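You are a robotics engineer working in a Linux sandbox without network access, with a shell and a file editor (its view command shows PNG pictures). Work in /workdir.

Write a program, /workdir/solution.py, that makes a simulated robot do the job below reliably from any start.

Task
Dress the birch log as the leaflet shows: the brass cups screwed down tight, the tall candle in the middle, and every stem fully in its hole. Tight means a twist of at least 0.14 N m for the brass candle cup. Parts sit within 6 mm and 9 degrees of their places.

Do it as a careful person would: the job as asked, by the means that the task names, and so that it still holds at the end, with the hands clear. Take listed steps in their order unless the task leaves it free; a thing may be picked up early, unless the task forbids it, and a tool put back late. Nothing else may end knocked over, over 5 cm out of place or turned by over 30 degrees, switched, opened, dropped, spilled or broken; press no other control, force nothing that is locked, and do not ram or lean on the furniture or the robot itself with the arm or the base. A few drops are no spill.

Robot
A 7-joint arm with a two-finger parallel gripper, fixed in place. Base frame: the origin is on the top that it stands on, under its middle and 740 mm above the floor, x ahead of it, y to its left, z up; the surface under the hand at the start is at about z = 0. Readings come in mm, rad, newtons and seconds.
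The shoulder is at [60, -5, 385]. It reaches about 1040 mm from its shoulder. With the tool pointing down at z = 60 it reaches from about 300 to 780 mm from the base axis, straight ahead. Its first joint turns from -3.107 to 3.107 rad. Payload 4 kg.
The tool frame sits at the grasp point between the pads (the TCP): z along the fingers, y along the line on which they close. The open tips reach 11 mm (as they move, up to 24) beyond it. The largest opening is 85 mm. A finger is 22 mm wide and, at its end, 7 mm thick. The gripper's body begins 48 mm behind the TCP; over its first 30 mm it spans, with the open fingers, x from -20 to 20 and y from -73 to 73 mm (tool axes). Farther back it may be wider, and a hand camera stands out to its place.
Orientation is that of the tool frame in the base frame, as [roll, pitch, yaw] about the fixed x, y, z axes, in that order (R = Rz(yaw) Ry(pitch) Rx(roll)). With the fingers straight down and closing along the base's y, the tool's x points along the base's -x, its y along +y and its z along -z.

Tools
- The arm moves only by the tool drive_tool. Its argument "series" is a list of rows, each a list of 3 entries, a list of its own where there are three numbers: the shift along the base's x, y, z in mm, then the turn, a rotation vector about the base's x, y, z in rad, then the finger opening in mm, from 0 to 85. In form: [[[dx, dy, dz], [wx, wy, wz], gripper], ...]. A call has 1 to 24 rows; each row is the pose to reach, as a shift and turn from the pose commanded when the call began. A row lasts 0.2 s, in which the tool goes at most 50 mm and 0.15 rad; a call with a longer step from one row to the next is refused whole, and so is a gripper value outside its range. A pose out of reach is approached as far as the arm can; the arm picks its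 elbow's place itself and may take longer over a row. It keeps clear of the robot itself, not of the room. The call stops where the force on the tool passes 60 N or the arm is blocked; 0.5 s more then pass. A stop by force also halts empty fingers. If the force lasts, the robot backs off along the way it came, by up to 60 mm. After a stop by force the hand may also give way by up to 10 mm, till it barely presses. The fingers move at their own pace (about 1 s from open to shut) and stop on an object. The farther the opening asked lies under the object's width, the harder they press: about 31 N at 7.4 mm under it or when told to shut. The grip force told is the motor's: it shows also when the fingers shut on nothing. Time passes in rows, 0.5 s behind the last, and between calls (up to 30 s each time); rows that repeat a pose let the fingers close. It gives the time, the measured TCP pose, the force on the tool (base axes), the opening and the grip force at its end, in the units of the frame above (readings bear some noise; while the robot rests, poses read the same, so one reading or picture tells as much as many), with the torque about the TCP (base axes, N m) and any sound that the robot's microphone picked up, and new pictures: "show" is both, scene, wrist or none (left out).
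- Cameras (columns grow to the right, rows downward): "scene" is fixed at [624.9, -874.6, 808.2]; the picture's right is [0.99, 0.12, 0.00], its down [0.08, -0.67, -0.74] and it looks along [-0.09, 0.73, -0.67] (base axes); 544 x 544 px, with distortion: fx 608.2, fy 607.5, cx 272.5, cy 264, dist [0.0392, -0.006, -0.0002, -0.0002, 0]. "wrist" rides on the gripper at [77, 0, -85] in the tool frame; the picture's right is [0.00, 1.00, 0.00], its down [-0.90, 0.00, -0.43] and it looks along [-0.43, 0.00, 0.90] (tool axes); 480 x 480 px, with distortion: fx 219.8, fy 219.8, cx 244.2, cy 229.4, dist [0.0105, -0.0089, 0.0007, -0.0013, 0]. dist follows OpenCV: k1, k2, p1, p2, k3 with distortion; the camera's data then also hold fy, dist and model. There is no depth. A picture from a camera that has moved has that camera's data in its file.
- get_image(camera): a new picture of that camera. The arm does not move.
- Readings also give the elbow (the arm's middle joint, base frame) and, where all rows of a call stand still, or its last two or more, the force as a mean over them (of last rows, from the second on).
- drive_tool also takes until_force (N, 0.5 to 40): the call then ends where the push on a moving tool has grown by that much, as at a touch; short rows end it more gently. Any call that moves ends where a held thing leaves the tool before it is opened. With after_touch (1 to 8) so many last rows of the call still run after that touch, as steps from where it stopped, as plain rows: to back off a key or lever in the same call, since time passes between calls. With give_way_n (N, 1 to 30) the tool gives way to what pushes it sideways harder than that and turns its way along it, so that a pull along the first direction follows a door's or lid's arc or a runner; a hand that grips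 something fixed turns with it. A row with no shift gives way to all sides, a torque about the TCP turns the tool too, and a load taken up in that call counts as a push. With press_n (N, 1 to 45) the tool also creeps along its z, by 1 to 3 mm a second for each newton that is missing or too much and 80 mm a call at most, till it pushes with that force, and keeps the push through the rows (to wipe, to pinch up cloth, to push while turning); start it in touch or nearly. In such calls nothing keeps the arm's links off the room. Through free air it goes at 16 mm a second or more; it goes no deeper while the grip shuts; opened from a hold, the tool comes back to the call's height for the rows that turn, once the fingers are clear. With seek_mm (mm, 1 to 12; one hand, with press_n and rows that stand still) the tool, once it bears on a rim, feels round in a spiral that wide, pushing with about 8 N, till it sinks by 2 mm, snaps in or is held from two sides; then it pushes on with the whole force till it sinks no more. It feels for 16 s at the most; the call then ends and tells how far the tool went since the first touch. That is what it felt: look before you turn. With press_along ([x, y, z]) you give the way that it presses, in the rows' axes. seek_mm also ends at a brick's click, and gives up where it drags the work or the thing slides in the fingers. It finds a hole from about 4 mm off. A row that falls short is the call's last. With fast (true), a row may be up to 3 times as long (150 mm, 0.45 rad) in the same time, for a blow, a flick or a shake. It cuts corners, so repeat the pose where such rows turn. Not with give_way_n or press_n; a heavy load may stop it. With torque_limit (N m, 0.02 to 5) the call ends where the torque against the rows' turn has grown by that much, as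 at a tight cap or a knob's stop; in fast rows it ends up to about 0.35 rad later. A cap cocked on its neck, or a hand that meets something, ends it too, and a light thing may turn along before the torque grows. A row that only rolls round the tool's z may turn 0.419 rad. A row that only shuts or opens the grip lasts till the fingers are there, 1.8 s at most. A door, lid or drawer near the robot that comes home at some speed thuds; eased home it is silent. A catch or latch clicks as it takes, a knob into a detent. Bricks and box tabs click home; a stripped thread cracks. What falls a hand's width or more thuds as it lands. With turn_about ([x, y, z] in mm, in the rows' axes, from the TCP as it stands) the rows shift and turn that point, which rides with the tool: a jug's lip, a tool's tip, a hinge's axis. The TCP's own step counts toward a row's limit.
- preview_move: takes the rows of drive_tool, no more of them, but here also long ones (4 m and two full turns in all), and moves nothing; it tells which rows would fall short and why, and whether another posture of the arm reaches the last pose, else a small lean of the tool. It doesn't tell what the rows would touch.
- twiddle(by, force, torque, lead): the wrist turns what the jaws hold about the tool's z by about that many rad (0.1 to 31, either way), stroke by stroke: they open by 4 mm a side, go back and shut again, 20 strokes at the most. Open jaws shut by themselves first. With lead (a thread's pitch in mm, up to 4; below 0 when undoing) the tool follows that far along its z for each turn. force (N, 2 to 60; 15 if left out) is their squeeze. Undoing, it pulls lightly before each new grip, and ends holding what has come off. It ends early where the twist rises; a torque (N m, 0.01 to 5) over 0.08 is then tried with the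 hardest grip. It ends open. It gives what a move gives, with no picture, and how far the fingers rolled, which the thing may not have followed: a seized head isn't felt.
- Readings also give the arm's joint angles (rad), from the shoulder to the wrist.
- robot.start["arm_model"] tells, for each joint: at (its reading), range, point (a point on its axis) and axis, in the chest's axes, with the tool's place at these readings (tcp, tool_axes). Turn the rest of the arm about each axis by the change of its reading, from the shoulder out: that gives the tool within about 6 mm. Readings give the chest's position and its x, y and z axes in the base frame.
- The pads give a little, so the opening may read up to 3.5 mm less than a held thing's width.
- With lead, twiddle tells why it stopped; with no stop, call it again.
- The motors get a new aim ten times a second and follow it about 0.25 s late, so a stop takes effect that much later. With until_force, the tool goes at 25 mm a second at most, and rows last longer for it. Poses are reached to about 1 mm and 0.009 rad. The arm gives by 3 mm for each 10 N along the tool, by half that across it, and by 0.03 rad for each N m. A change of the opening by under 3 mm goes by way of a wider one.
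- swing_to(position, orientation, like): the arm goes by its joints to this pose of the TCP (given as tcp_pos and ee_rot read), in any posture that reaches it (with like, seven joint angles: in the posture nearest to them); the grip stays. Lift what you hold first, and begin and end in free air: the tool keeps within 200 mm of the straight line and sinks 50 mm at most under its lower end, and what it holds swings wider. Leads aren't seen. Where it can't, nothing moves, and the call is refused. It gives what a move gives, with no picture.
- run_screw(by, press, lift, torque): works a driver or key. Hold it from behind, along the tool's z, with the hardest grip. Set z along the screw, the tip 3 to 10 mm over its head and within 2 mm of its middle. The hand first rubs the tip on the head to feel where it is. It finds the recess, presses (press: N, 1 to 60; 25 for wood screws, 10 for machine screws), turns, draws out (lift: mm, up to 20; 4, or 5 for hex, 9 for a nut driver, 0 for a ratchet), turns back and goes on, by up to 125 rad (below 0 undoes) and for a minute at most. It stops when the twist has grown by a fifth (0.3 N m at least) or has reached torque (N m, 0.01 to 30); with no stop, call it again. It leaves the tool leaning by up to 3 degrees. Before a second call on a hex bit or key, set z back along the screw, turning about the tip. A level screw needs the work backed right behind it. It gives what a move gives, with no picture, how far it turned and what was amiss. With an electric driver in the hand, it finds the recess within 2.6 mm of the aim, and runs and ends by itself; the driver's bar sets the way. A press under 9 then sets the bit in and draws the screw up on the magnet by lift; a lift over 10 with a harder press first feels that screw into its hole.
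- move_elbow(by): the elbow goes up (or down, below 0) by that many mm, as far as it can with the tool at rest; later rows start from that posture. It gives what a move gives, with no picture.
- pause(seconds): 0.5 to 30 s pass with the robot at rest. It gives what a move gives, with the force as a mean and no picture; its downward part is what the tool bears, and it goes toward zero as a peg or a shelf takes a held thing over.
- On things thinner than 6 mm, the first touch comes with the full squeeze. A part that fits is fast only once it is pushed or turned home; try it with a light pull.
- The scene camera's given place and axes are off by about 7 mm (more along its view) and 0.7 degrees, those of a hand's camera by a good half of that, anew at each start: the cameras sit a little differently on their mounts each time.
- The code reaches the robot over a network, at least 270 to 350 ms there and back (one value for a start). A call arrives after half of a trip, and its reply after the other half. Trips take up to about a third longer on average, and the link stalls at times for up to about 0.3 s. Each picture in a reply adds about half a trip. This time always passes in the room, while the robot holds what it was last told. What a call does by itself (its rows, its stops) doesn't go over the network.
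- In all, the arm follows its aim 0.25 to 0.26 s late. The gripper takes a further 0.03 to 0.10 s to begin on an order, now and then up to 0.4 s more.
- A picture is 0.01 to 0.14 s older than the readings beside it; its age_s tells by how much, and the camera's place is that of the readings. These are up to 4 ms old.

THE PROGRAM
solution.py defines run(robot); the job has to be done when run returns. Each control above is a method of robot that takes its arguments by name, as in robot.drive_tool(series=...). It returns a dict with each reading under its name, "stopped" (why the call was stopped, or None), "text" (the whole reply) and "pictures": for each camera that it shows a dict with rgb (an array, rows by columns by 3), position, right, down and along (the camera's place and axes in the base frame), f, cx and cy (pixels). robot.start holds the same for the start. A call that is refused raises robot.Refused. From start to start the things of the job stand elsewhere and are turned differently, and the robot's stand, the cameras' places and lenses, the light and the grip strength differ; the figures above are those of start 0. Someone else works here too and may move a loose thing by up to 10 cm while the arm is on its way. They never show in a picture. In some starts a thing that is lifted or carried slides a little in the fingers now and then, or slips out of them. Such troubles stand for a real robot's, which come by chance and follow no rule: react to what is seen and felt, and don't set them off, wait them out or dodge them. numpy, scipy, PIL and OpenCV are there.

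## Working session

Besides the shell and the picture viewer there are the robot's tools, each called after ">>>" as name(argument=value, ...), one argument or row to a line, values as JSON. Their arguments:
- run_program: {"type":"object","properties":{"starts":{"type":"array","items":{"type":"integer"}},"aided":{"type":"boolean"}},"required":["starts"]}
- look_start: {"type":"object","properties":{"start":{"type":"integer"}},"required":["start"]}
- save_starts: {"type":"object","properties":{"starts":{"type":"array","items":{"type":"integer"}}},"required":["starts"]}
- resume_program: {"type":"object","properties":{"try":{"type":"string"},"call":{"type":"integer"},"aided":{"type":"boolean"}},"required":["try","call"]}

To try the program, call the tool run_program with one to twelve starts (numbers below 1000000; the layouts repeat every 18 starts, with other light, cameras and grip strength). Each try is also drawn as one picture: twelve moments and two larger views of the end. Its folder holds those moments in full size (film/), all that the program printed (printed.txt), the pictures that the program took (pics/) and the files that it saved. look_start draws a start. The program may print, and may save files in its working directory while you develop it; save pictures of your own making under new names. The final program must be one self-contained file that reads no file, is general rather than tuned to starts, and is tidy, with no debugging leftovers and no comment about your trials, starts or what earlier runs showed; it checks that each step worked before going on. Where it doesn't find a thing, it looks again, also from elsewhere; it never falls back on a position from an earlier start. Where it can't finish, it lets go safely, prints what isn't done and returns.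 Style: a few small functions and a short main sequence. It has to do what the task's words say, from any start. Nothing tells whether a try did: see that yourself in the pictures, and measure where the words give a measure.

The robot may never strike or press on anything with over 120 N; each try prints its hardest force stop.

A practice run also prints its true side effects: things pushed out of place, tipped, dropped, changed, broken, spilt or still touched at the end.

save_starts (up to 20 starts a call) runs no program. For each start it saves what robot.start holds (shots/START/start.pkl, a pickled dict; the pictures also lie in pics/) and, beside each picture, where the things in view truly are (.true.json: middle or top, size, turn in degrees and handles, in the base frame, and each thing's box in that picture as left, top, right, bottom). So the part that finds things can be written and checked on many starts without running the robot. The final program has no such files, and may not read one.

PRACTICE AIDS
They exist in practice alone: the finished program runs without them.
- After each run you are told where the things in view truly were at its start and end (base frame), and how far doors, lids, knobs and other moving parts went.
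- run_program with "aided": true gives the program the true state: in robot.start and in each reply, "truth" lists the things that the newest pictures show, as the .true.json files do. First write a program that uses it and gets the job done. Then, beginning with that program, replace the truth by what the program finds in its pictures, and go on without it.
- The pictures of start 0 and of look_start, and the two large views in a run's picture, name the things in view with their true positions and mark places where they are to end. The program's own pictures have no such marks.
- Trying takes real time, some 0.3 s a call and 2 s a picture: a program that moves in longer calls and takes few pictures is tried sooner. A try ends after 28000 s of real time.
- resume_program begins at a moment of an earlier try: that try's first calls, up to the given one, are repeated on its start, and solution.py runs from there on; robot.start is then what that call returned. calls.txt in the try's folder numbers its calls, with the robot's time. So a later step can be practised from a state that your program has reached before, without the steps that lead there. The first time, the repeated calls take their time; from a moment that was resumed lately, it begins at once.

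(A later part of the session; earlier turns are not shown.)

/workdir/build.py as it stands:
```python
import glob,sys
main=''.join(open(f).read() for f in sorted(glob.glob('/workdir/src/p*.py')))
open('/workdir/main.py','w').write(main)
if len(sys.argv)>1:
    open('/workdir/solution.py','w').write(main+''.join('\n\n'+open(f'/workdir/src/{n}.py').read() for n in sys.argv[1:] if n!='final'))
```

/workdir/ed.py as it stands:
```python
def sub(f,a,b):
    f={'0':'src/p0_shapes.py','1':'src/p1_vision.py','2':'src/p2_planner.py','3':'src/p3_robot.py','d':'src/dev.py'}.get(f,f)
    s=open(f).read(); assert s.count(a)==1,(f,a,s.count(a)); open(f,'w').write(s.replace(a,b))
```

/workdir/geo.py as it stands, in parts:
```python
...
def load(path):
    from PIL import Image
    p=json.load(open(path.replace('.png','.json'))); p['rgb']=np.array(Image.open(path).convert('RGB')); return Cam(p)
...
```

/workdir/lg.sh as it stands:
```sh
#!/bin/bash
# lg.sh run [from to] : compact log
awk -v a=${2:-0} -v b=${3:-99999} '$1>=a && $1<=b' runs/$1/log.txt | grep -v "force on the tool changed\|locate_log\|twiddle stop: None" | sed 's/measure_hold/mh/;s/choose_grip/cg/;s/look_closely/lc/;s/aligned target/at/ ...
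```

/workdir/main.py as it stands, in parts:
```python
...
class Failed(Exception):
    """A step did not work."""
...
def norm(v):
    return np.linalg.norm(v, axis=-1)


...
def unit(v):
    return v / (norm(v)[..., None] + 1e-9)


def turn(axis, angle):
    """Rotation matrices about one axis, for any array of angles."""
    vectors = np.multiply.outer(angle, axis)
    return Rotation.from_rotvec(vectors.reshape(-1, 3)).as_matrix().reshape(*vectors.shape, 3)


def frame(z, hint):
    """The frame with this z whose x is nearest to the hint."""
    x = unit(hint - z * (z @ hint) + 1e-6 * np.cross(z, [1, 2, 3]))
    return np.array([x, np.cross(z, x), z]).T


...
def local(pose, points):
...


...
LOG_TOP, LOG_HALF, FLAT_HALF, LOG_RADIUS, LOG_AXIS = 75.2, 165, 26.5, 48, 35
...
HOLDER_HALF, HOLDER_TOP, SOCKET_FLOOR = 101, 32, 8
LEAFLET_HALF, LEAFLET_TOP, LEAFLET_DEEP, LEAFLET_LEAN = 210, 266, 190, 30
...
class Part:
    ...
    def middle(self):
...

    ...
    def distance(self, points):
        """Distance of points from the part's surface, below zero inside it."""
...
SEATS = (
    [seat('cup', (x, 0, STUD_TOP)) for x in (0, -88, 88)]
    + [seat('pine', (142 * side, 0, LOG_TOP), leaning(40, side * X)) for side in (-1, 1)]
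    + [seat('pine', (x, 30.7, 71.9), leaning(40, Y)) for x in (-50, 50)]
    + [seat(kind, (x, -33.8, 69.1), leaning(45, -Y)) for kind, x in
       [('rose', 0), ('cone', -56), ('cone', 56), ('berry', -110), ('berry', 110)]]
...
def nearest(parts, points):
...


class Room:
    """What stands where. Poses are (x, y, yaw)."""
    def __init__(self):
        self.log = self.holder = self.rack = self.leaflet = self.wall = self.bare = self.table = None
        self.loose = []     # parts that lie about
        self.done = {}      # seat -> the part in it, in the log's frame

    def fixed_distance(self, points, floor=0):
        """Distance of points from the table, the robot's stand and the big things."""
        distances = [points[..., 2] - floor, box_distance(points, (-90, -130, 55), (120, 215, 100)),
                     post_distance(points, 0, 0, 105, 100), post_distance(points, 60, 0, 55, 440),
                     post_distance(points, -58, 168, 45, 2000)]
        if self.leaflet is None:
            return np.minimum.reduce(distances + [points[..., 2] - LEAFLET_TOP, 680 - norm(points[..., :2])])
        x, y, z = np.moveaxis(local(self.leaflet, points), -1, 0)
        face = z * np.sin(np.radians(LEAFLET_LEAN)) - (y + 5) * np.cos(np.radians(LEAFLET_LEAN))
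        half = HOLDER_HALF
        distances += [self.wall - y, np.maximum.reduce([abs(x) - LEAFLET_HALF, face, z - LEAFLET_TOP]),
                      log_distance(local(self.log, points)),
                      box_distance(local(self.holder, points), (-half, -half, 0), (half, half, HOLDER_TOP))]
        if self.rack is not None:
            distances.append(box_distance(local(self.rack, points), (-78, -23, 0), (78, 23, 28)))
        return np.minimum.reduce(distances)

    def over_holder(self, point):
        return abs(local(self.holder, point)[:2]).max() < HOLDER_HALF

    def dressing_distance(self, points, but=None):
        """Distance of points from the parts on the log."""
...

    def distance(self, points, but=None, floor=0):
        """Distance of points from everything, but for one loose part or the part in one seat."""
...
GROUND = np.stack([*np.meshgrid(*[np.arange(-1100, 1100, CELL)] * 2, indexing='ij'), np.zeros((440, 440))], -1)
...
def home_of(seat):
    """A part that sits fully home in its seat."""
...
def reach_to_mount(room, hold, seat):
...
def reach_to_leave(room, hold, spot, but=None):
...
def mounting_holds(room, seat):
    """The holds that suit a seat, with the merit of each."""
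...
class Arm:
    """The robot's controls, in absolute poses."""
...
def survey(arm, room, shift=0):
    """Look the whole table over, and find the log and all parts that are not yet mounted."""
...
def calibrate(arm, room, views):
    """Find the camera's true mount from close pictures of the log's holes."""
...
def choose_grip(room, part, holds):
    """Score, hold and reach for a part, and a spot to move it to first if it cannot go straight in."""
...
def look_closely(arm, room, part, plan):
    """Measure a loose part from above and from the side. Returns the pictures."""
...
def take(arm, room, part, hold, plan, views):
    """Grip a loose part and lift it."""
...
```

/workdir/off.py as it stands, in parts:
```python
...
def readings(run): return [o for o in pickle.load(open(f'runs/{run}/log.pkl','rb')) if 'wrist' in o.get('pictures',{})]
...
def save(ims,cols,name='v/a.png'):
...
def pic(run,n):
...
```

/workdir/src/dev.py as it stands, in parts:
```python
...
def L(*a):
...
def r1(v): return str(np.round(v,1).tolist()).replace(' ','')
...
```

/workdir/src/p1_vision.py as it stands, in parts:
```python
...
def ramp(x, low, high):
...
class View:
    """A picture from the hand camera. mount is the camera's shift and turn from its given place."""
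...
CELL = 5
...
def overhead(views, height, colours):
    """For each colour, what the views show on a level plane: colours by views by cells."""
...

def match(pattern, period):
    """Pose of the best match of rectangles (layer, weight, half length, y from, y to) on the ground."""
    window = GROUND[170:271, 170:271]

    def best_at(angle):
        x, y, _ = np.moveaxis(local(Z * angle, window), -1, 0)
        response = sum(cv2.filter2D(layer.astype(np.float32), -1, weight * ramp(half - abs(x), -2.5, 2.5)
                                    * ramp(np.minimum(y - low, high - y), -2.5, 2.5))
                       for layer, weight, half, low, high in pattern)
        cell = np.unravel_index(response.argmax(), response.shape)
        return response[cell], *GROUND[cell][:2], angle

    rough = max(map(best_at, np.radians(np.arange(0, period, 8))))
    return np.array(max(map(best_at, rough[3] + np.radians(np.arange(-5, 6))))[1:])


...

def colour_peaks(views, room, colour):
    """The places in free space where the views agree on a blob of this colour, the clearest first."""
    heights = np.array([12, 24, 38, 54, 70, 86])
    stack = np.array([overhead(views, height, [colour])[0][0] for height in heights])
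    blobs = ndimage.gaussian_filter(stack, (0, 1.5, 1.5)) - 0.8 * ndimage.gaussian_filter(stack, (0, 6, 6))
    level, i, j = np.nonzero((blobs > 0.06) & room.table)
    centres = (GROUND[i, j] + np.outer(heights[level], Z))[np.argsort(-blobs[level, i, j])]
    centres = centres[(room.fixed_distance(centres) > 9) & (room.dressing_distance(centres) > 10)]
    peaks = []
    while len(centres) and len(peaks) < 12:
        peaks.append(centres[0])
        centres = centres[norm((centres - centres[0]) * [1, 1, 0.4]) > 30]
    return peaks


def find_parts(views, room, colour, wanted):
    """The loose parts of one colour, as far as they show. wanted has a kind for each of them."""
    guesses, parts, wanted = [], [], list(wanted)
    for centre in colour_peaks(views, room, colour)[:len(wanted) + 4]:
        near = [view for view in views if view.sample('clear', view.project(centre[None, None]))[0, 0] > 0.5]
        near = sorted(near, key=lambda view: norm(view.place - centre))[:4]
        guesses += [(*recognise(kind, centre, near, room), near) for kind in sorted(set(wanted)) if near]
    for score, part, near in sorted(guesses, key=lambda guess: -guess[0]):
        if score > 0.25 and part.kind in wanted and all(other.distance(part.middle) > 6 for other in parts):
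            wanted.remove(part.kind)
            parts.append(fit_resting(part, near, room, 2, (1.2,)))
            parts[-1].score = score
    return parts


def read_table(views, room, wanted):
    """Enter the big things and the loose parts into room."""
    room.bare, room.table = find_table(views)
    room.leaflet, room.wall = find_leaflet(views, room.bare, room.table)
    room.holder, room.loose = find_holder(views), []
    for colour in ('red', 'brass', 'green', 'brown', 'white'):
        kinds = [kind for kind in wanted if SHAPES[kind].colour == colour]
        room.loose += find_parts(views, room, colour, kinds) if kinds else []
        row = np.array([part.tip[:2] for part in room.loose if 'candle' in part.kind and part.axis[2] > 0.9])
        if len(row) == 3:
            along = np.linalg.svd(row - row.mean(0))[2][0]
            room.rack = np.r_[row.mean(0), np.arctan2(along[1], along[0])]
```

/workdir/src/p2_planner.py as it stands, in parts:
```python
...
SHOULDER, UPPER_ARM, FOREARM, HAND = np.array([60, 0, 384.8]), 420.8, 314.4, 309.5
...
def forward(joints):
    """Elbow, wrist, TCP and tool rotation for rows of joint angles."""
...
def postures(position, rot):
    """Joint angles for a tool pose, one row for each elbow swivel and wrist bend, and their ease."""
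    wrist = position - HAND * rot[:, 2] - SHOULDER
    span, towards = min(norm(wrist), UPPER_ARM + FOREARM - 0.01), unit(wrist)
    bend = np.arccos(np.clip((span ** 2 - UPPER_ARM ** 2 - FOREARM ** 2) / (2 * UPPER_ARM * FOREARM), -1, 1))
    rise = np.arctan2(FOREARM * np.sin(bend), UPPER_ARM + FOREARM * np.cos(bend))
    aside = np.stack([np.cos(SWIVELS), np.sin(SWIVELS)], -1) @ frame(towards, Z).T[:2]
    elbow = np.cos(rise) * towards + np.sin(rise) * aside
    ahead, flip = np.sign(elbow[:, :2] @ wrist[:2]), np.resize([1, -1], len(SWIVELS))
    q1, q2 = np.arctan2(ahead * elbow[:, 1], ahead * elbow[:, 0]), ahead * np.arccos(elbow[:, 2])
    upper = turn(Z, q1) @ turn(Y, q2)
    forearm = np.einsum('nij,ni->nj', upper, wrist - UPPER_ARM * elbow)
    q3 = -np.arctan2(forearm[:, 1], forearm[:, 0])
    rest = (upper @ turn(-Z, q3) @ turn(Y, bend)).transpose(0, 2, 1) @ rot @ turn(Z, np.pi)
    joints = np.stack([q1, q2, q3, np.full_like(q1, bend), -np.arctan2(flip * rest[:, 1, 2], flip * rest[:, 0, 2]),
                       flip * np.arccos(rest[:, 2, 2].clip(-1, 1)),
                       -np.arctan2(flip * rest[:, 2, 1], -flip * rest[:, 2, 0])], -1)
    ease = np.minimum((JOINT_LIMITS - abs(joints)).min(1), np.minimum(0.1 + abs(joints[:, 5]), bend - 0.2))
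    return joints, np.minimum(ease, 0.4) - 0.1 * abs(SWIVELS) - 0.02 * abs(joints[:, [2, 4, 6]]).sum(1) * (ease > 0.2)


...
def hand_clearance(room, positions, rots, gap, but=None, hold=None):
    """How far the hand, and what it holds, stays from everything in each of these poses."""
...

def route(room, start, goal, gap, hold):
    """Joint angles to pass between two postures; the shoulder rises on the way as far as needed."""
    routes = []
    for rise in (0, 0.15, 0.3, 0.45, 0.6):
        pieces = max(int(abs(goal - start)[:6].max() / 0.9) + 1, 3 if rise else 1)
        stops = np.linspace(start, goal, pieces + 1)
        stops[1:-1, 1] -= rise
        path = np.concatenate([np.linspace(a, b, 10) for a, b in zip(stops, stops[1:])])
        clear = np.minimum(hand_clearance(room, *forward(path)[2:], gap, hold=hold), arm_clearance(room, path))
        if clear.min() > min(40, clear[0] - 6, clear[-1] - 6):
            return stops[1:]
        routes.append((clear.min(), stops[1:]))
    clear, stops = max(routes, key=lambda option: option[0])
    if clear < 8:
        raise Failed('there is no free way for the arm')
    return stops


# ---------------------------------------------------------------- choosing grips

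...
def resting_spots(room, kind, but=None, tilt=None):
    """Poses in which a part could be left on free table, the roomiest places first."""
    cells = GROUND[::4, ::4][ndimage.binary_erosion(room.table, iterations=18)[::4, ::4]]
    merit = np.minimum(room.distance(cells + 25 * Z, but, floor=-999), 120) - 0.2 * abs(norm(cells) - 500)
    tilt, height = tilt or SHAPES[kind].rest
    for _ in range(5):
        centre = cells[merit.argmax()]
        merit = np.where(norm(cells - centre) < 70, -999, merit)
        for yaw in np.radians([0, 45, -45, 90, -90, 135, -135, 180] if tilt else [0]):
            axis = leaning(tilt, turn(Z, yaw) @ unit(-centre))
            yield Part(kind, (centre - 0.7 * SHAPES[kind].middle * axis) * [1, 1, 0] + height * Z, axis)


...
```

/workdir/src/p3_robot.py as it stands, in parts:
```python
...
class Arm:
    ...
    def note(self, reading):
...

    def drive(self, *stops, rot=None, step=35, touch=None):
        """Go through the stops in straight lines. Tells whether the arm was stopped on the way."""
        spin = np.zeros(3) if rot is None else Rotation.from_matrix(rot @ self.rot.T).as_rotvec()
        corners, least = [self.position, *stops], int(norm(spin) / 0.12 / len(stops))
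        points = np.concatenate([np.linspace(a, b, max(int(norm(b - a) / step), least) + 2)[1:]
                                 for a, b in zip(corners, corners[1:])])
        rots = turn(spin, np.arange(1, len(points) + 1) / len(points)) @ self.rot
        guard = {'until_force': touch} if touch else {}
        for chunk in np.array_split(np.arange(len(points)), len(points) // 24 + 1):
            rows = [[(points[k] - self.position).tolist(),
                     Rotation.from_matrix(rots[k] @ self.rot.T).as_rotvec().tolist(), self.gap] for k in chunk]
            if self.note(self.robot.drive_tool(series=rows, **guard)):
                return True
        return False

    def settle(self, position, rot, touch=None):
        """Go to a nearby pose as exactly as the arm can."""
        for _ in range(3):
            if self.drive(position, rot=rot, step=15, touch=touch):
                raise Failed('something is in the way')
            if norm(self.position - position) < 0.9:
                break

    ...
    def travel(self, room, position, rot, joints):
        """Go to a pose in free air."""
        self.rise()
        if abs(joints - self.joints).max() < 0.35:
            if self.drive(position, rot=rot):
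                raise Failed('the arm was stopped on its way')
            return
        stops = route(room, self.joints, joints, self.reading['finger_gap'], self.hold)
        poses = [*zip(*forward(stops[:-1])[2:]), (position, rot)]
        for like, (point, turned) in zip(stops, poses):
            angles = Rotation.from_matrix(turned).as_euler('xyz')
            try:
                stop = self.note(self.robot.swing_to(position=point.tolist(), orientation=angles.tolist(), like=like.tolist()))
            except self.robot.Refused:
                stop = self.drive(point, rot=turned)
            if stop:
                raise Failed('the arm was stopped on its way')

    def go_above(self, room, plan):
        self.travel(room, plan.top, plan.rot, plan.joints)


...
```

View /workdir/v/a.png

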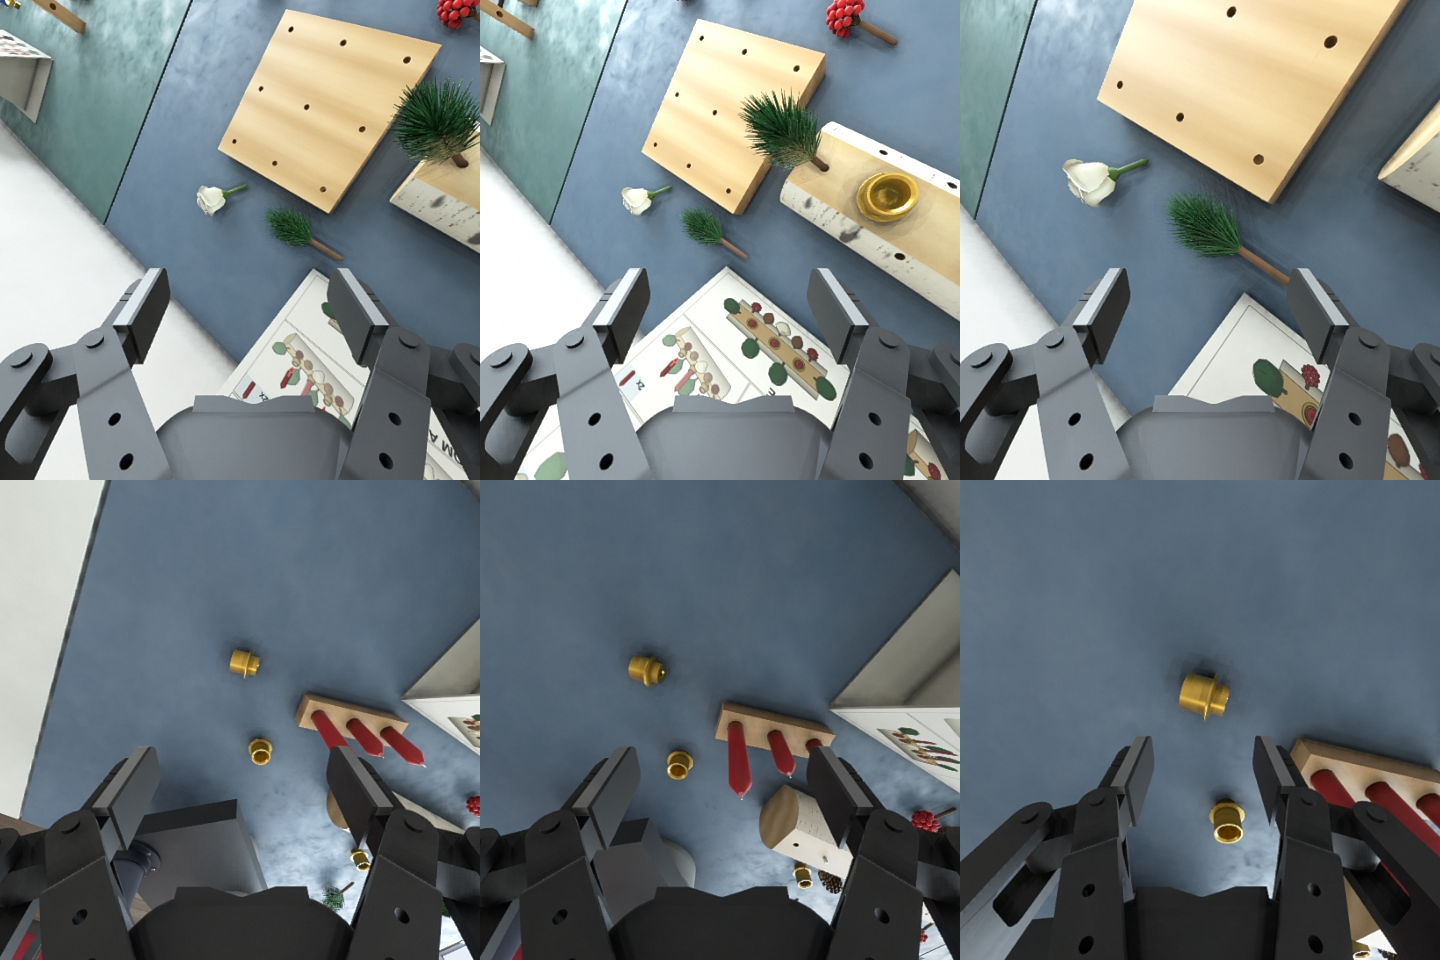

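View /workdir/runs/012_start0/film.png

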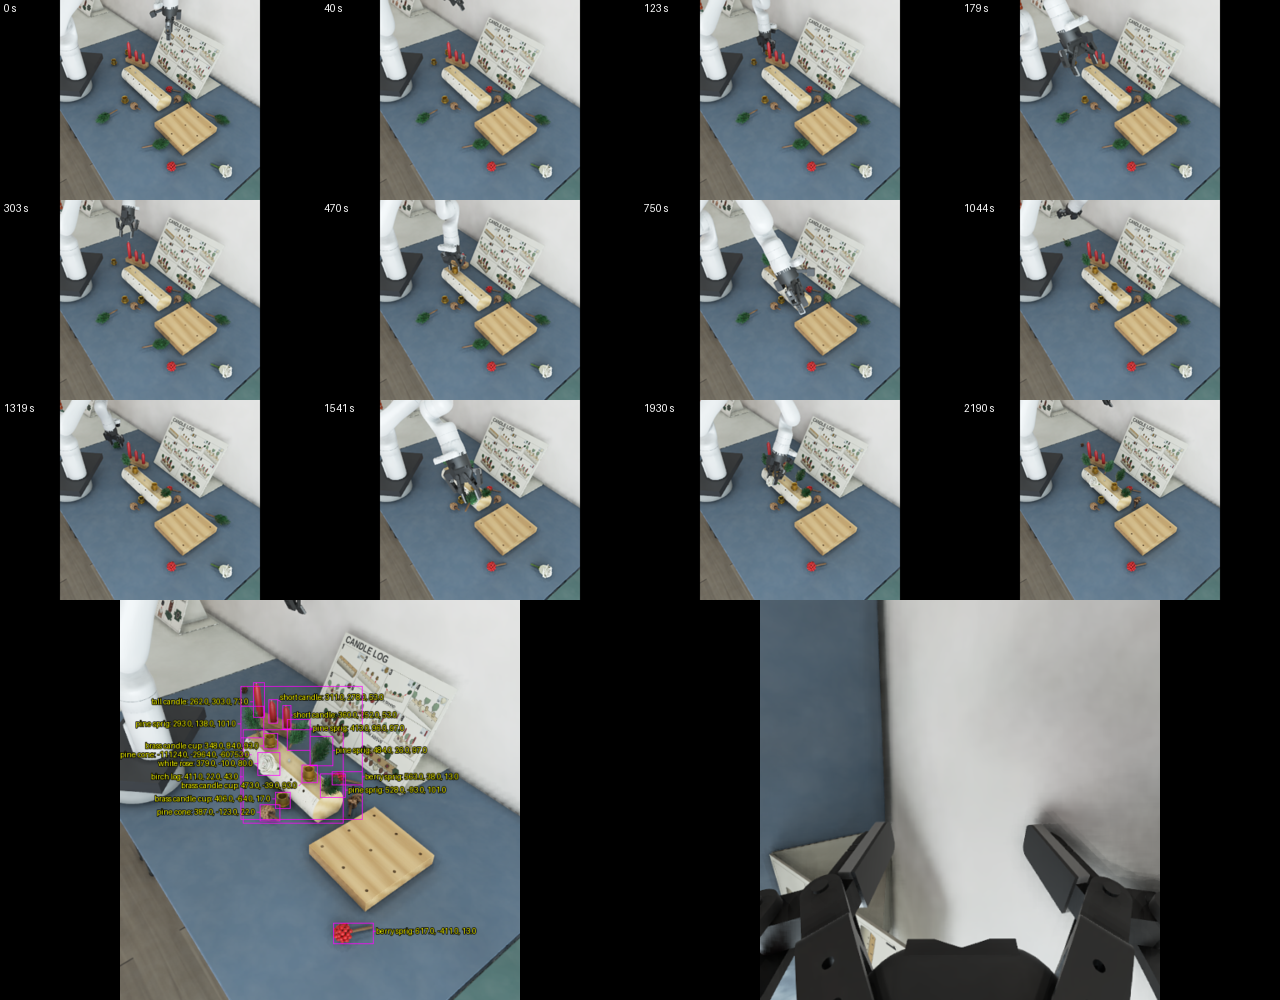

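```bash
cd /workdir && cat >> off.py <<'E'
def load_room(run,n):
    d=pickle.load(open(f'runs/{run}/room{n}.pkl','rb')); r=Room(); r.__dict__.update(d); r.loose=[Part(*p) for p in d['loose']]; r.done={SEATS[k]:home_of(SEATS[k]) for k in d['done']}; return r
E
python3 - <<'E'
from off import *
ims=[]
for run,n in (('012_start1',1),('012_start1',3),('012_start1',4),('012_start0',1),('012_start5',1),('012_start2',1)):
    r=load_room(run,n); im=np.zeros((440,440,3),np.uint8); im[r.table]=(90,90,90); im[r.bare]=(90,120,200)
    im[r.fixed_distance(GROUND+20*Z)<0]//=2
    for p in r.loose: cv2.circle(im,(int((p.middle[1]+1100)/5),int((p.middle[0]+1100)/5)),3,(255,255,0),-1)
    if 'start1' in run: cv2.circle(im,(int((-103+1100)/5),int((496+1100)/5)),3,(255,0,0),-1)
    ims.append(im[140:,60:400]); print(run,np.round(r.leaflet*[1,1,57.3]),r.wall, np.round(local(r.leaflet,np.array([p.middle for p in r.loose]+[[0,0,0]])).min(0)),np.round(local(r.leaflet,np.array([p.middle for p in r.loose])).max(0)),np.round(local(r.leaflet,np.array([0,0,0]))))
save(ims,3)
E
./lg.sh 012_start1 1000 1110 | grep -v " mh"
```

```text
012_start1 [325. 480.   0.] 195.0 [-442. -480.    0.] [504.  -5. 108.] [-325. -480.    0.]
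012_start1 [325. 480.   0.] 195.0 [-390. -480.    0.] [504.   5. 108.] [-325. -480.    0.]
012_start1 [325. 480.   0.] 195.0 [-390. -480.    0.] [504.  -5. 108.] [-325. -480.    0.]
012_start0 [ 215. -370.  136.] 230.50568575020705 [-449. -566.    0.] [ 510. -142.  108.] [ 412. -117.    0.]
012_start5 [500. 180. 315.] 197.98989873223346 [-405. -481.    0.] [498.  69. 108.] [-226. -481.    0.]
012_start2 [465. 185. 317.] 224.52558639708516 [-333. -452.    0.] [541.  93. 108.] [-214. -452.    0.]
1010 p84 lc 0.88 e[-0.8,-0.5,-1.7] tilt89-4 yaw+0
1010 p84 cg pine [375.3,202.1,23.9] 3.4 [0.0,0.0,10.3] ang60 sk-0 gap64.0 lean24 
1022 p85 at e[-1.1,0.2,-1.6] tilt89-4 yaw+1
1033 p85 take gap 46.7 [0.1,-0.0,10.6] ang60 sk0
1043 p87 bring_to score 5.8 gap 61 lean 36 yz -0.41
1049 p87 advance depth 6.4 True
1055 p88 advance depth 0.6 True
1062 p89 advance depth 1.4 True
1068 p90 advance depth 2.9 True
1074 p91 advance depth 1.9 True
1076 p92 !!! FAILED the pine does not go into its hole
1098 p92 set_down [495.9,-103.5,23.7]
```

View /workdir/v/a.png

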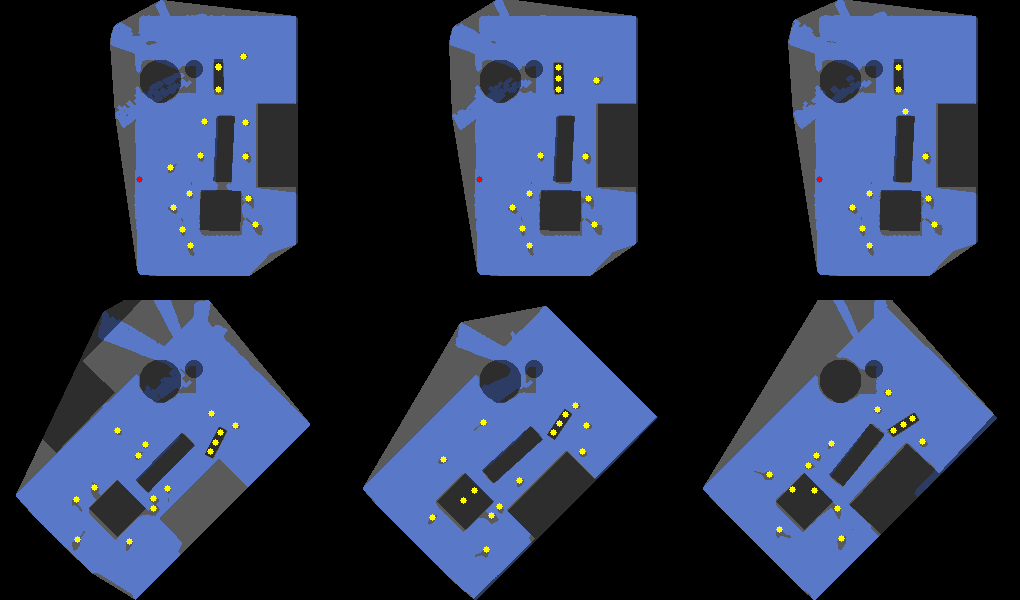

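```bash
cd /workdir && python3 - <<'E'
from ed import sub
# ---- table as rectangle
s=open('src/p1_vision.py').read()
a=s.index('def match(pattern, period):'); b=s.index('def colour_peaks')
s=s[:a]+'''def match(pattern, degrees):
    """Pose of the best match of rectangles (layer, weight, half length, y from, y to) on the ground."""
    window = GROUND[170:271, 170:271]

    def best_at(angle):
        x, y, _ = np.moveaxis(local(Z * angle, window), -1, 0)
        response = sum(cv2.filter2D(layer.astype(np.float32), -1, weight * ramp(half - abs(x), -2.5, 2.5)
                                    * ramp(np.minimum(y - low, high - y), -2.5, 2.5))
                       for layer, weight, half, low, high in pattern)
        cell = np.unravel_index(response.argmax(), response.shape)
        return response[cell], *GROUND[cell][:2], angle

    rough = max(map(best_at, np.radians(degrees)))
    return np.array(max(map(best_at, rough[3] + np.radians(np.arange(-4, 5))))[1:])


def find_log(views):
    (wood, white), _ = overhead(views, LOG_TOP, ('wood', 'white'))
    return match([(wood, 2, LOG_HALF, -FLAT_HALF, FLAT_HALF), (wood, -1, LOG_HALF + 25, -46, 46),
                  (white * (wood < 0.5), 0.3, LOG_HALF, -44, 44)], np.arange(0, 180, 8))


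def find_holder(views):
    (wood,), _ = overhead(views, HOLDER_TOP, ('wood',))
    inner, outer = HOLDER_HALF, HOLDER_HALF + 20
    return match([(wood, 2, inner, -inner, inner), (wood, -1, outer, -outer, outer)], np.arange(0, 90, 8))


def find_table(bare):
    """The table's pose and half sizes, from the cells where it is bare. Its y points at the wall."""
    labels, _ = ndimage.label(ndimage.binary_opening(bare, iterations=2))
    cells, bins = GROUND[labels == np.bincount(labels[labels > 0]).argmax()], np.arange(-1600, 1600, CELL)

    def profile(yaw, axis):
        return ndimage.gaussian_filter1d(1.0 * np.histogram(local(Z * yaw, cells)[:, axis], bins)[0], 2)

    yaw = max(np.radians(np.arange(0, 180, 0.5)), key=lambda yaw: np.square(np.diff(profile(yaw, 1))).sum())
    yaw += np.pi * (local(Z * yaw, cells)[:, 1].mean() < 0)
    ends = np.array([bins[:-1][counts > 0.3 * counts.max()][[0, -1]] for counts in (profile(yaw, 0), profile(yaw, 1))])
    return turn(Z, yaw) @ np.r_[ends.mean(1), yaw], np.diff(ends)[:, 0] / 2


def find_leaflet(views, bare, room):
    """The middle of the leaflet's lower edge. It stands before the wall and faces its own -y."""
    (white,), _ = overhead(views, 0, ('white',))
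    back = (room.table_margin(GROUND) > 0) * (local(room.table, GROUND)[..., 1] > 0)
    return match([(bare, 1, LEAFLET_HALF + 30, -30, 120), (bare, -2, LEAFLET_HALF, 0, 120),
                  (white * back * ~bare, 1.5, LEAFLET_HALF, 0, 120), (~back, -2, LEAFLET_HALF, 0, 120)],
                 np.degrees(room.table[2]) + np.arange(-16, 17, 8))


'''+s[b:]
open('src/p1_vision.py','w').write(s)
sub('1',"(blobs > 0.06) & room.table)","(blobs > 0.06) & (room.table_margin(GROUND) > -10))")
sub('1',"""    room.bare, room.table = find_table(views)
    room.leaflet, room.wall = find_leaflet(views, room.bare, room.table)
""","""    if room.leaflet is None:
        bare = overhead(views, 0, ('table',))[1][0] > 0.6
        room.table, room.table_half = find_table(bare)
        room.leaflet = find_leaflet(views, bare, room)
""")
sub('1',"""        if score > 0.25 and part.kind in wanted and all(other.distance(part.middle) > 6 for other in parts):
""","""        alone = min(nearest(parts, part.middle[None]), room.dressing_distance(part.middle[None])) > 6
        if score > 0.25 and part.kind in wanted and alone:
""")
sub('0',"self.leaflet = self.wall = self.bare = self.table = None","self.leaflet = self.table = self.table_half = None")
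sub('0',"""        distances += [self.wall - y, np.maximum""","""        distances += [self.table_half[1] - local(self.table, points)[..., 1],
                      np.maximum""")
sub('0',"""    def over_holder(""","""    def table_margin(self, points):
        return (self.table_half - abs(local(self.table, points)[..., :2])).min(-1)

    def over_holder(""")
sub('2',"GROUND[::4, ::4][ndimage.binary_erosion(room.table, iterations=18)[::4, ::4]]","GROUND[::4, ::4][room.table_margin(GROUND[::4, ::4]) > 130]")
# ---- cartesian travel
s=open('src/p2_planner.py').read()
a=s.index('def route('); b=s.index('# ---------------------------------------------------------------- choosing grips')
s=s[:a]+'''def polar(position, rot, joints):
    """A tool pose as azimuth, radius, height, lean (3) and roll, with the roll wound as the joints are."""
    offset = position - SHOULDER
    azimuth = np.arctan2(offset[1], offset[0])
    rot = turn(Z, -azimuth) @ rot
    lean = unit(np.cross(-Z, rot[:, 2])) * np.arccos(np.clip(-rot[2, 2], -1, 1))
    rest = (turn(lean, 1) @ frame(-Z, X)).T @ rot
    wound = -joints[6] - joints[4] * np.cos(joints[5])
    roll = wound + (np.arctan2(rest[1, 0], rest[0, 0]) - wound + np.pi) % (2 * np.pi) - np.pi
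    return np.r_[azimuth, norm(offset[:2]), offset[2], lean, roll]


def route(room, start, goal, gap, hold):
    """Tool poses from start to goal, as polar gives them. The path bows up and inward as far as needed."""
    count = int(max(abs(goal - start) * [(start[1] + goal[1]) / 70, 1 / 35, 1 / 35, 9, 9, 9, 8])) + 3
    along = np.linspace(0, 1, count)[:, None]
    line, bow, routes = start + along * (goal - start), np.sqrt(np.sin(np.pi * along).clip(0)), []
    for rise, pull in ((0, 0), (50, 0), (50, 0.5), (100, 0.5), (100, 1), (160, 1)):
        path = line + bow * (pull * ([0, 420, 0, 0, 0, 0, 0] - line) * [0, 1, 0, 0.5, 0.5, 0.5, 0] + [0, 0, rise, 0, 0, 0, 0])
        around = turn(Z, path[:, 0])
        positions = SHOULDER + path[:, 1:2] * around[:, :, 0] + path[:, 2:3] * Z
        rots = around @ Rotation.from_rotvec(path[:, 3:6]).as_matrix() @ frame(-Z, X) @ turn(Z, path[:, 6])
        span = norm(positions - HAND * rots[:, :, 2] - SHOULDER)
        clear = np.minimum.reduce([hand_clearance(room, positions, rots, gap, hold=hold), span - 215, 765 - span])
        routes.append((clear.min(), positions, rots))
        if clear.min() > min(40, clear[0] - 3, clear[-1] - 3):
            return positions, rots
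    return max(routes, key=lambda option: option[0])[1:]


'''+s[b:]
open('src/p2_planner.py','w').write(s)
sub('2',"""    return joints, np.minimum(ease, 0.4) - 0.1""","""    ease -= abs(joints[:, 4]) > np.where(flip > 0, 2.2, 0.95)
    return joints, np.minimum(ease, 0.4) - 0.1""")
s=open('src/p3_robot.py').read()
a=s.index('    def drive(self'); b=s.index('    def settle(')
s=s[:a]+'''    def follow(self, positions, rots, touch=None):
        """Go through these poses, one to a row. Tells whether the arm was stopped on the way."""
        guard = {'until_force': touch} if touch else {}
        for chunk in np.array_split(np.arange(len(positions)), (len(positions) + 23) // 24):
            rows = [[(positions[k] - self.position).tolist(),
                     Rotation.from_matrix(rots[k] @ self.rot.T).as_rotvec().tolist(), self.gap] for k in chunk]
            if self.note(self.robot.drive_tool(series=rows, **guard)):
                return True
        return False

    def through(self, positions, rots, step=42, touch=None):
        """Go through these poses in straight lines, step mm to a row at the most."""
        points, turns = [self.position], [self.rot]
        for position, rot in zip(positions, rots):
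            spin = Rotation.from_matrix(rot @ turns[-1].T).as_rotvec()
            along = np.linspace(0, 1, int(max(norm(position - points[-1]) / step, norm(spin) / 0.135)) + 2)[1:]
            points.extend(points[-1] + np.outer(along, position - points[-1]))
            turns.extend(turn(spin, along) @ turns[-1])
        return self.follow(points[1:], turns[1:], touch)

    def drive(self, *stops, rot=None, step=42, touch=None):
        return self.through(stops, [self.rot if rot is None else rot] * len(stops), step, touch)

'''+s[b:]
a=s.index('        if abs(joints - self.joints).max() < 0.35:'); b=s.index('    def go_above(')
s=s[:a]+'''        start, goal = polar(self.position, self.rot, self.joints), polar(position, rot, joints)
        positions, rots = route(room, start, goal, self.reading['finger_gap'], self.hold)
        if self.through(positions[1:], rots[1:]):
            raise Failed('the arm was stopped on its way')

'''+s[b:]
open('src/p3_robot.py','w').write(s)
E
python3 build.py; cat > t11.py <<'E'
from off import *
np.set_printoptions(precision=2,suppress=True,linewidth=150)
for q in ([0,.3,0,1.8,0,1,2.9],[1,.3,0,1.8,0,1,-2.9],[0,.3,0,1.8,1.5,.5,2.5],[0,.3,0,1.8,.5,-.5,-2.5]):
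    q=np.array(q); p,R=forward(q)[2:]; print(polar(p,R,q))
def surveys():
    for s in range(9): yield s,[View(r,np.zeros(6)+1e-9) for r in readings(f'007_start{s}')[-10:]]
    for s in (0,1,2,5): yield s,[pic(f'012_start{s}',n) for n in range(1,14)]
for s,views in surveys():
    room=Room(); t0=time.time()
    bare = overhead(views, 0, ('table',))[1][0] > 0.6
    room.table, room.table_half = find_table(bare); t1=time.time()
    room.leaflet = find_leaflet(views, bare, room)
    print(s,room.table*[1,1,57.3],room.table_half,room.leaflet*[1,1,57.3],local(room.table,room.leaflet*[1,1,0]),local(room.table,np.zeros(3))[:2],'%.1f %.1f'%(t1-t0,time.time()-t1))
E
OMP_NUM_THREADS=1 python3 t11.py
```

```text
[  0.   408.62 -65.95   0.    -0.04   0.    -2.9 ]
[  1.   408.62 -65.95  -0.    -0.04   0.     2.9 ]
[ -0.23 642.2   97.1   -0.36  -1.02   0.    -3.95]
[  0.1  699.57 218.56   0.19  -1.48   0.     1.94]
0 [399.52   7.07 315.02] [662.5 402.5] [545.   150.   315.02] [  1.81 203.94   0.  ] [-277.5 -287.5] 0.3 0.5
1 [330. 285.   0.] [655. 405.] [330. 480.   1.] [  0. 195.   0.] [-330. -285.] 0.3 0.5
2 [358.86  44.19 315.02] [657.5 400. ] [470.   190.   317.02] [-24.51 181.69   0.  ] [-222.5 -285. ] 0.3 0.5
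3 [280.   272.5  270.02] [647.5 395. ] [475.   275.   271.02] [ -2.5 195.    0. ] [ 272.5 -280. ] 0.3 0.5
4 [280.   362.5  270.02] [647.5 400. ] [480.   370.   272.02] [ -7.5 200.    0. ] [ 362.5 -280. ] 0.3 0.5
5 [364.16  42.43 315.02] [652.5 402.5] [500.   185.   315.02] [ -4.76 196.87   0.  ] [-227.5 -287.5] 0.3 0.4
6 [327.5 235.    0. ] [652.5 400. ] [330. 430.   1.] [  2.5 195.    0. ] [-327.5 -235. ] 0.3 0.5
7 [325. 235.   0.] [650. 400.] [325. 430.   1.] [  0. 195.   0.] [-325. -235.] 0.3 0.5
8 [275.  292.5   0. ] [660.  402.5] [275. 485.   1.] [  0.  192.5   0. ] [-275.  -292.5] 0.3 0.5
0 [399.52  10.61 315.02] [660. 405.] [550.   145.   315.02] [ 11.38 201.44   0.  ] [-275. -290.] 0.4 0.5
1 [327.5 280.    0. ] [652.5 405. ] [330. 480.   0.] [  2.5 200.    0. ] [-327.5 -280. ] 0.3 0.5
2 [362.39  47.73 315.02] [657.5 400. ] [470.   190.   317.02] [-24.51 176.69   0.  ] [-222.5 -290. ] 0.4 0.6
5 [362.39  44.19 315.02] [655.  402.5] [500.   180.   315.02] [  1.27 193.33   0.  ] [-225.  -287.5] 0.4 0.6
```

```bash
cd /workdir && cat > src/ex3.py <<'E'
def _run(robot):
    np.set_printoptions(precision=2,suppress=True,linewidth=150)
    arm,room=Arm(robot),Room()
    arm.drive(np.r_[arm.position[:2],350])
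    tv=Arm.travel
    def travel(s,room,p,R,q):
        t=s.reading['t']
        try: tv(s,room,p,R,q)
        except Failed as e: L('FAIL',e)
        L('travel',r1(p),'dt %.0f err %.1f'%(s.reading['t']-t,norm(s.position-p)),'q',s.joints,'plan',q,'elb %.0f'%(s.reading['elbow'][2]-forward(q)[0][2]))
    Arm.travel=travel
    calibrate(arm,room,survey(arm,room))
    seats=list(SEATS); plans=[]
    for part in sorted(room.loose,key=lambda p:p.kind):
        seat=next(s for s in seats if s.kind==part.kind); seats.remove(seat)
        holds=mounting_holds(room,seat); score,hold,plan,spot=choose_grip(room,part,holds)
        if plan is None or plan.rot is None: continue
        if part.kind=='cone': plans.append((score,part,holds))
        arm.go_above(room,plan)
        m=reach_to_leave(room,hold,spot) if spot else reach_to_mount(room,hold,seat)
        if m.rot is not None: arm.go_above(room,m)
    score,part,holds=max(plans,key=lambda p:p[0])
    score,hold,plan,spot=choose_grip(room,part,holds); views=look_closely(arm,room,part,plan); score,hold,plan,spot=choose_grip(room,part,holds)
    g=Arm.grip
    def grip(s,gap):
        if gap: return g(s,gap)
        for w in (41,38,44,37,44,36,44,35,44,34,44,33,44,32,44,31,44,29):
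            g(s,w)
            if w<44: L('asked',w,'gap',s.reading['finger_gap'],'force',s.reading['gripper_force'],s.reading['text'][-120:].replace('\n',' ') if 'sound' in s.reading['text'] or 'crack' in s.reading['text'] else '')
            if w<44 and s.reading['finger_gap']<w+0.5 and w<36: raise Failed('broken')
    Arm.grip=grip
    take(arm,room,part,hold,plan,views)
E
python3 build.py dev ex3
```

```text
(no output)
```

>>> run_program(
  starts=[1,3,9,16],
  aided=true,
)

```text
start 1: the program ran to its end; ended at 349 s after 102 calls; force stops 0; side effects: log cone broken; picture: runs/013_start1/film.png
truly, at the start (base frame, mm): birch log middle [342.0, 318.0, 43.0], turned -3.0 degrees; short candle middle [-10.0, 293.0, 53.0], turned 1.0 degrees; tall candle middle [-65.0, 292.0, 73.0], turned 1.0 degrees; short candle middle [45.0, 293.0, 53.0], turned 1.0 degrees; pine cone middle [640.0, 80.0, 22.0], turned 0.0 degrees; berry sprig middle [544.0, 150.0, 13.0], turned 88.0 degrees; pine cone middle [846.0, 155.0, 22.0], turned -65.0 degrees; white rose middle [715.0, 461.0, 15.0], turned -30.0 degrees; pine sprig middle [425.0, 68.0, 24.0], turned 38.0 degrees; berry sprig middle [723.0, 108.0, 13.0], turned 97.0 degrees; pine sprig middle [358.0, 206.0, 24.0], turned 79.0 degrees; pine sprig middle [573.0, 444.0, 24.0], turned 91.0 degrees; pine sprig middle [400.0, 427.0, 24.0], turned -96.0 degrees; brass candle cup middle [207.0, 222.0, 17.0], turned -22.0 degrees; brass candle cup middle [-116.0, 416.0, 17.0], turned -65.0 degrees; brass candle cup middle [213.0, 427.0, 17.0], turned -25.0 degrees
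truly, at the end (base frame, mm): birch log middle [342.0, 318.0, 43.0], turned -3.0 degrees; short candle middle [-10.0, 293.0, 53.0], turned 1.0 degrees; tall candle middle [-65.0, 292.0, 73.0], turned 1.0 degrees; short candle middle [45.0, 293.0, 53.0], turned 1.0 degrees; pine cone middle [-3707.0, -10041.0, -60753.0], turned 0.0 degrees; berry sprig middle [544.0, 150.0, 13.0], turned 88.0 degrees; pine cone middle [846.0, 155.0, 22.0], turned -65.0 degrees; white rose middle [715.0, 461.0, 15.0], turned -30.0 degrees; pine sprig middle [425.0, 68.0, 24.0], turned 38.0 degrees; berry sprig middle [723.0, 108.0, 13.0], turned 97.0 degrees; pine sprig middle [358.0, 206.0, 24.0], turned 79.0 degrees; pine sprig middle [573.0, 444.0, 24.0], turned 91.0 degrees; pine sprig middle [400.0, 427.0, 24.0], turned -96.0 degrees; brass candle cup middle [207.0, 222.0, 17.0], turned -22.0 degrees; brass candle cup middle [-116.0, 416.0, 17.0], turned -65.0 degrees; brass candle cup middle [213.0, 427.0, 17.0], turned -25.0 degrees
       ~~~~^^^^^^^^^^^^^^^
  File "solution.py", line 1331, in _run
    take(arm,room,part,hold,plan,views)
    ~~~~^^^^^^^^^^^^^^^^^^^^^^^^^^^^^^^
  File "solution.py", line 1263, in g
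    r=f(*a,**k)
  File "solution.py", line 1060, in take
    arm.grip(0)
    ~~~~~~~~^^^
  File "solution.py", line 1329, in grip
    if w<44 and s.reading['finger_gap']<w+0.5 and w<36: raise Failed('broken')
                                                        ^^^^^^^^^^^^^^^^^^^^^^
<run_path>.Failed: broken

start 3: the program ran to its end; ended at 353 s after 98 calls; force stops 0; side effects: log cone broken; picture: runs/013_start3/film.png
truly, at the start (base frame, mm): birch log middle [310.0, 275.0, 43.0], turned -90.0 degrees; short candle middle [409.0, 520.0, 53.0], turned -96.0 degrees; tall candle middle [415.0, 574.0, 73.0], turned -96.0 degrees; short candle middle [403.0, 465.0, 53.0], turned -96.0 degrees; pine cone middle [153.0, 200.0, 22.0], turned -104.0 degrees; berry sprig middle [207.0, 131.0, 13.0], turned 24.0 degrees; pine cone middle [507.0, -163.0, 22.0], turned -62.0 degrees; white rose middle [195.0, -242.0, 39.0], turned 179.0 degrees; pine sprig middle [287.0, -44.0, 70.0], turned -85.0 degrees; berry sprig middle [234.0, -258.0, 13.0], turned 149.0 degrees; pine sprig middle [416.0, 276.0, 24.0], turned 1.0 degrees; pine sprig middle [456.0, -29.0, 24.0], turned -12.0 degrees; pine sprig middle [365.0, -234.0, 24.0], turned 52.0 degrees; brass candle cup middle [214.0, 349.0, 17.0], turned -82.0 degrees; brass candle cup middle [244.0, 524.0, 17.0], turned 122.0 degrees; brass candle cup middle [181.0, 658.0, 17.0], turned -149.0 degrees
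truly, at the end (base frame, mm): birch log middle [310.0, 275.0, 43.0], turned -90.0 degrees; short candle middle [409.0, 520.0, 53.0], turned -96.0 degrees; tall candle middle [415.0, 574.0, 73.0], turned -96.0 degrees; short candle middle [403.0, 465.0, 53.0], turned -96.0 degrees; pine cone middle [153.0, 200.0, 22.0], turned -104.0 degrees; berry sprig middle [207.0, 131.0, 13.0], turned 24.0 degrees; pine cone middle [-10042.0, 6279.0, -60753.0], turned -62.0 degrees; white rose middle [195.0, -242.0, 39.0], turned 179.0 degrees; pine sprig middle [287.0, -44.0, 70.0], turned -85.0 degrees; berry sprig middle [234.0, -258.0, 13.0], turned 149.0 degrees; pine sprig middle [416.0, 276.0, 24.0], turned 1.0 degrees; pine sprig middle [456.0, -29.0, 24.0], turned -12.0 degrees; pine sprig middle [365.0, -234.0, 24.0], turned 52.0 degrees; brass candle cup middle [214.0, 349.0, 17.0], turned -82.0 degrees; brass candle cup middle [244.0, 524.0, 17.0], turned 122.0 degrees; brass candle cup middle [181.0, 658.0, 17.0], turned -149.0 degrees
       ~~~~^^^^^^^^^^^^^^^
  File "solution.py", line 1331, in _run
    take(arm,room,part,hold,plan,views)
    ~~~~^^^^^^^^^^^^^^^^^^^^^^^^^^^^^^^
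  File "solution.py", line 1263, in g
    r=f(*a,**k)
  File "solution.py", line 1060, in take
    arm.grip(0)
    ~~~~~~~~^^^
  File "solution.py", line 1329, in grip
    if w<44 and s.reading['finger_gap']<w+0.5 and w<36: raise Failed('broken')
                                                        ^^^^^^^^^^^^^^^^^^^^^^
<run_path>.Failed: broken

start 9: the program ran to its end; ended at 355 s after 106 calls; force stops 0; side effects: log cone broken; picture: runs/013_start9/film.png
truly, at the start (base frame, mm): birch log middle [425.0, 310.0, 43.0], turned 0.0 degrees; short candle middle [166.0, 285.0, 53.0], turned -24.0 degrees; tall candle middle [115.0, 308.0, 73.0], turned -24.0 degrees; short candle middle [216.0, 263.0, 53.0], turned -24.0 degrees; pine cone middle [356.0, 193.0, 22.0], turned 178.0 degrees; berry sprig middle [755.0, 220.0, 51.0], turned 0.0 degrees; pine cone middle [761.0, 12.0, 22.0], turned -32.0 degrees; white rose middle [503.0, 145.0, 15.0], turned 137.0 degrees; pine sprig middle [719.0, 138.0, 24.0], turned 105.0 degrees; berry sprig middle [586.0, 204.0, 13.0], turned -176.0 degrees; pine sprig middle [584.0, 425.0, 24.0], turned 48.0 degrees; pine sprig middle [882.0, 447.0, 23.0], turned 89.0 degrees; pine sprig middle [751.0, 498.0, 24.0], turned -105.0 degrees; brass candle cup middle [25.0, 292.0, 17.0], turned -124.0 degrees; brass candle cup middle [32.0, 433.0, 17.0], turned 25.0 degrees; brass candle cup middle [159.0, 545.0, 17.0], turned 101.0 degrees
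truly, at the end (base frame, mm): birch log middle [425.0, 310.0, 43.0], turned 0.0 degrees; short candle middle [166.0, 285.0, 53.0], turned -24.0 degrees; tall candle middle [115.0, 308.0, 73.0], turned -24.0 degrees; short candle middle [216.0, 263.0, 53.0], turned -24.0 degrees; pine cone middle [356.0, 193.0, 22.0], turned 178.0 degrees; berry sprig middle [755.0, 220.0, 51.0], turned 0.0 degrees; pine cone middle [-5629.0, -10032.0, -60753.0], turned -32.0 degrees; white rose middle [503.0, 145.0, 15.0], turned 137.0 degrees; pine sprig middle [719.0, 138.0, 24.0], turned 105.0 degrees; berry sprig middle [586.0, 204.0, 13.0], turned -176.0 degrees; pine sprig middle [584.0, 425.0, 24.0], turned 48.0 degrees; pine sprig middle [882.0, 447.0, 23.0], turned 89.0 degrees; pine sprig middle [751.0, 498.0, 24.0], turned -105.0 degrees; brass candle cup middle [25.0, 292.0, 17.0], turned -124.0 degrees; brass candle cup middle [32.0, 433.0, 17.0], turned 25.0 degrees; brass candle cup middle [159.0, 545.0, 17.0], turned 101.0 degrees
       ~~~~^^^^^^^^^^^^^^^
  File "solution.py", line 1331, in _run
    take(arm,room,part,hold,plan,views)
    ~~~~^^^^^^^^^^^^^^^^^^^^^^^^^^^^^^^
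  File "solution.py", line 1263, in g
    r=f(*a,**k)
  File "solution.py", line 1060, in take
    arm.grip(0)
    ~~~~~~~~^^^
  File "solution.py", line 1329, in grip
    if w<44 and s.reading['finger_gap']<w+0.5 and w<36: raise Failed('broken')
                                                        ^^^^^^^^^^^^^^^^^^^^^^
<run_path>.Failed: broken

start 16: the program ran to its end; ended at 344 s after 101 calls; force stops 0; side effects: log cone broken; picture: runs/013_start16/film.png
truly, at the start (base frame, mm): birch log middle [454.0, 131.0, 43.0], turned 93.0 degrees; short candle middle [64.0, 395.0, 53.0], turned 22.0 degrees; tall candle middle [12.0, 374.0, 73.0], turned 22.0 degrees; short candle middle [115.0, 415.0, 53.0], turned 22.0 degrees; pine cone middle [557.0, 401.0, 22.0], turned 166.0 degrees; berry sprig middle [598.0, 523.0, 34.0], turned 145.0 degrees; pine cone middle [727.0, 205.0, 48.0], turned 82.0 degrees; white rose middle [905.0, 316.0, 15.0], turned 142.0 degrees; pine sprig middle [705.0, 299.0, 70.0], turned 0.0 degrees; berry sprig middle [674.0, 99.0, 14.0], turned 46.0 degrees; pine sprig middle [380.0, 363.0, 24.0], turned 27.0 degrees; pine sprig middle [481.0, 423.0, 24.0], turned 117.0 degrees; pine sprig middle [778.0, 461.0, 24.0], turned 86.0 degrees; brass candle cup middle [274.0, 383.0, 17.0], turned -63.0 degrees; brass candle cup middle [13.0, 257.0, 17.0], turned 136.0 degrees; brass candle cup middle [274.0, 153.0, 17.0], turned -34.0 degrees
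truly, at the end (base frame, mm): birch log middle [454.0, 131.0, 43.0], turned 93.0 degrees; short candle middle [64.0, 395.0, 53.0], turned 22.0 degrees; tall candle middle [12.0, 374.0, 73.0], turned 22.0 degrees; short candle middle [115.0, 415.0, 53.0], turned 22.0 degrees; berry sprig middle [598.0, 523.0, 34.0], turned 145.0 degrees; pine cone middle [-5688.0, -9969.0, -60732.0], turned 82.0 degrees; white rose middle [905.0, 316.0, 15.0], turned 142.0 degrees; pine sprig middle [705.0, 299.0, 70.0], turned 0.0 degrees; berry sprig middle [674.0, 99.0, 14.0], turned 46.0 degrees; pine sprig middle [380.0, 363.0, 24.0], turned 27.0 degrees; pine sprig middle [481.0, 423.0, 24.0], turned 117.0 degrees; pine sprig middle [778.0, 461.0, 24.0], turned 86.0 degrees; brass candle cup middle [274.0, 383.0, 17.0], turned -63.0 degrees; brass candle cup middle [274.0, 153.0, 17.0], turned -34.0 degrees; sprig holder middle [705.0, 300.0, 16.0], turned 0.0 degrees
       ~~~~^^^^^^^^^^^^^^^
  File "solution.py", line 1331, in _run
    take(arm,room,part,hold,plan,views)
    ~~~~^^^^^^^^^^^^^^^^^^^^^^^^^^^^^^^
  File "solution.py", line 1263, in g
    r=f(*a,**k)
  File "solution.py", line 1060, in take
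    arm.grip(0)
    ~~~~~~~~^^^
  File "solution.py", line 1329, in grip
    if w<44 and s.reading['finger_gap']<w+0.5 and w<36: raise Failed('broken')
                                                        ^^^^^^^^^^^^^^^^^^^^^^
<run_path>.Failed: broken
```

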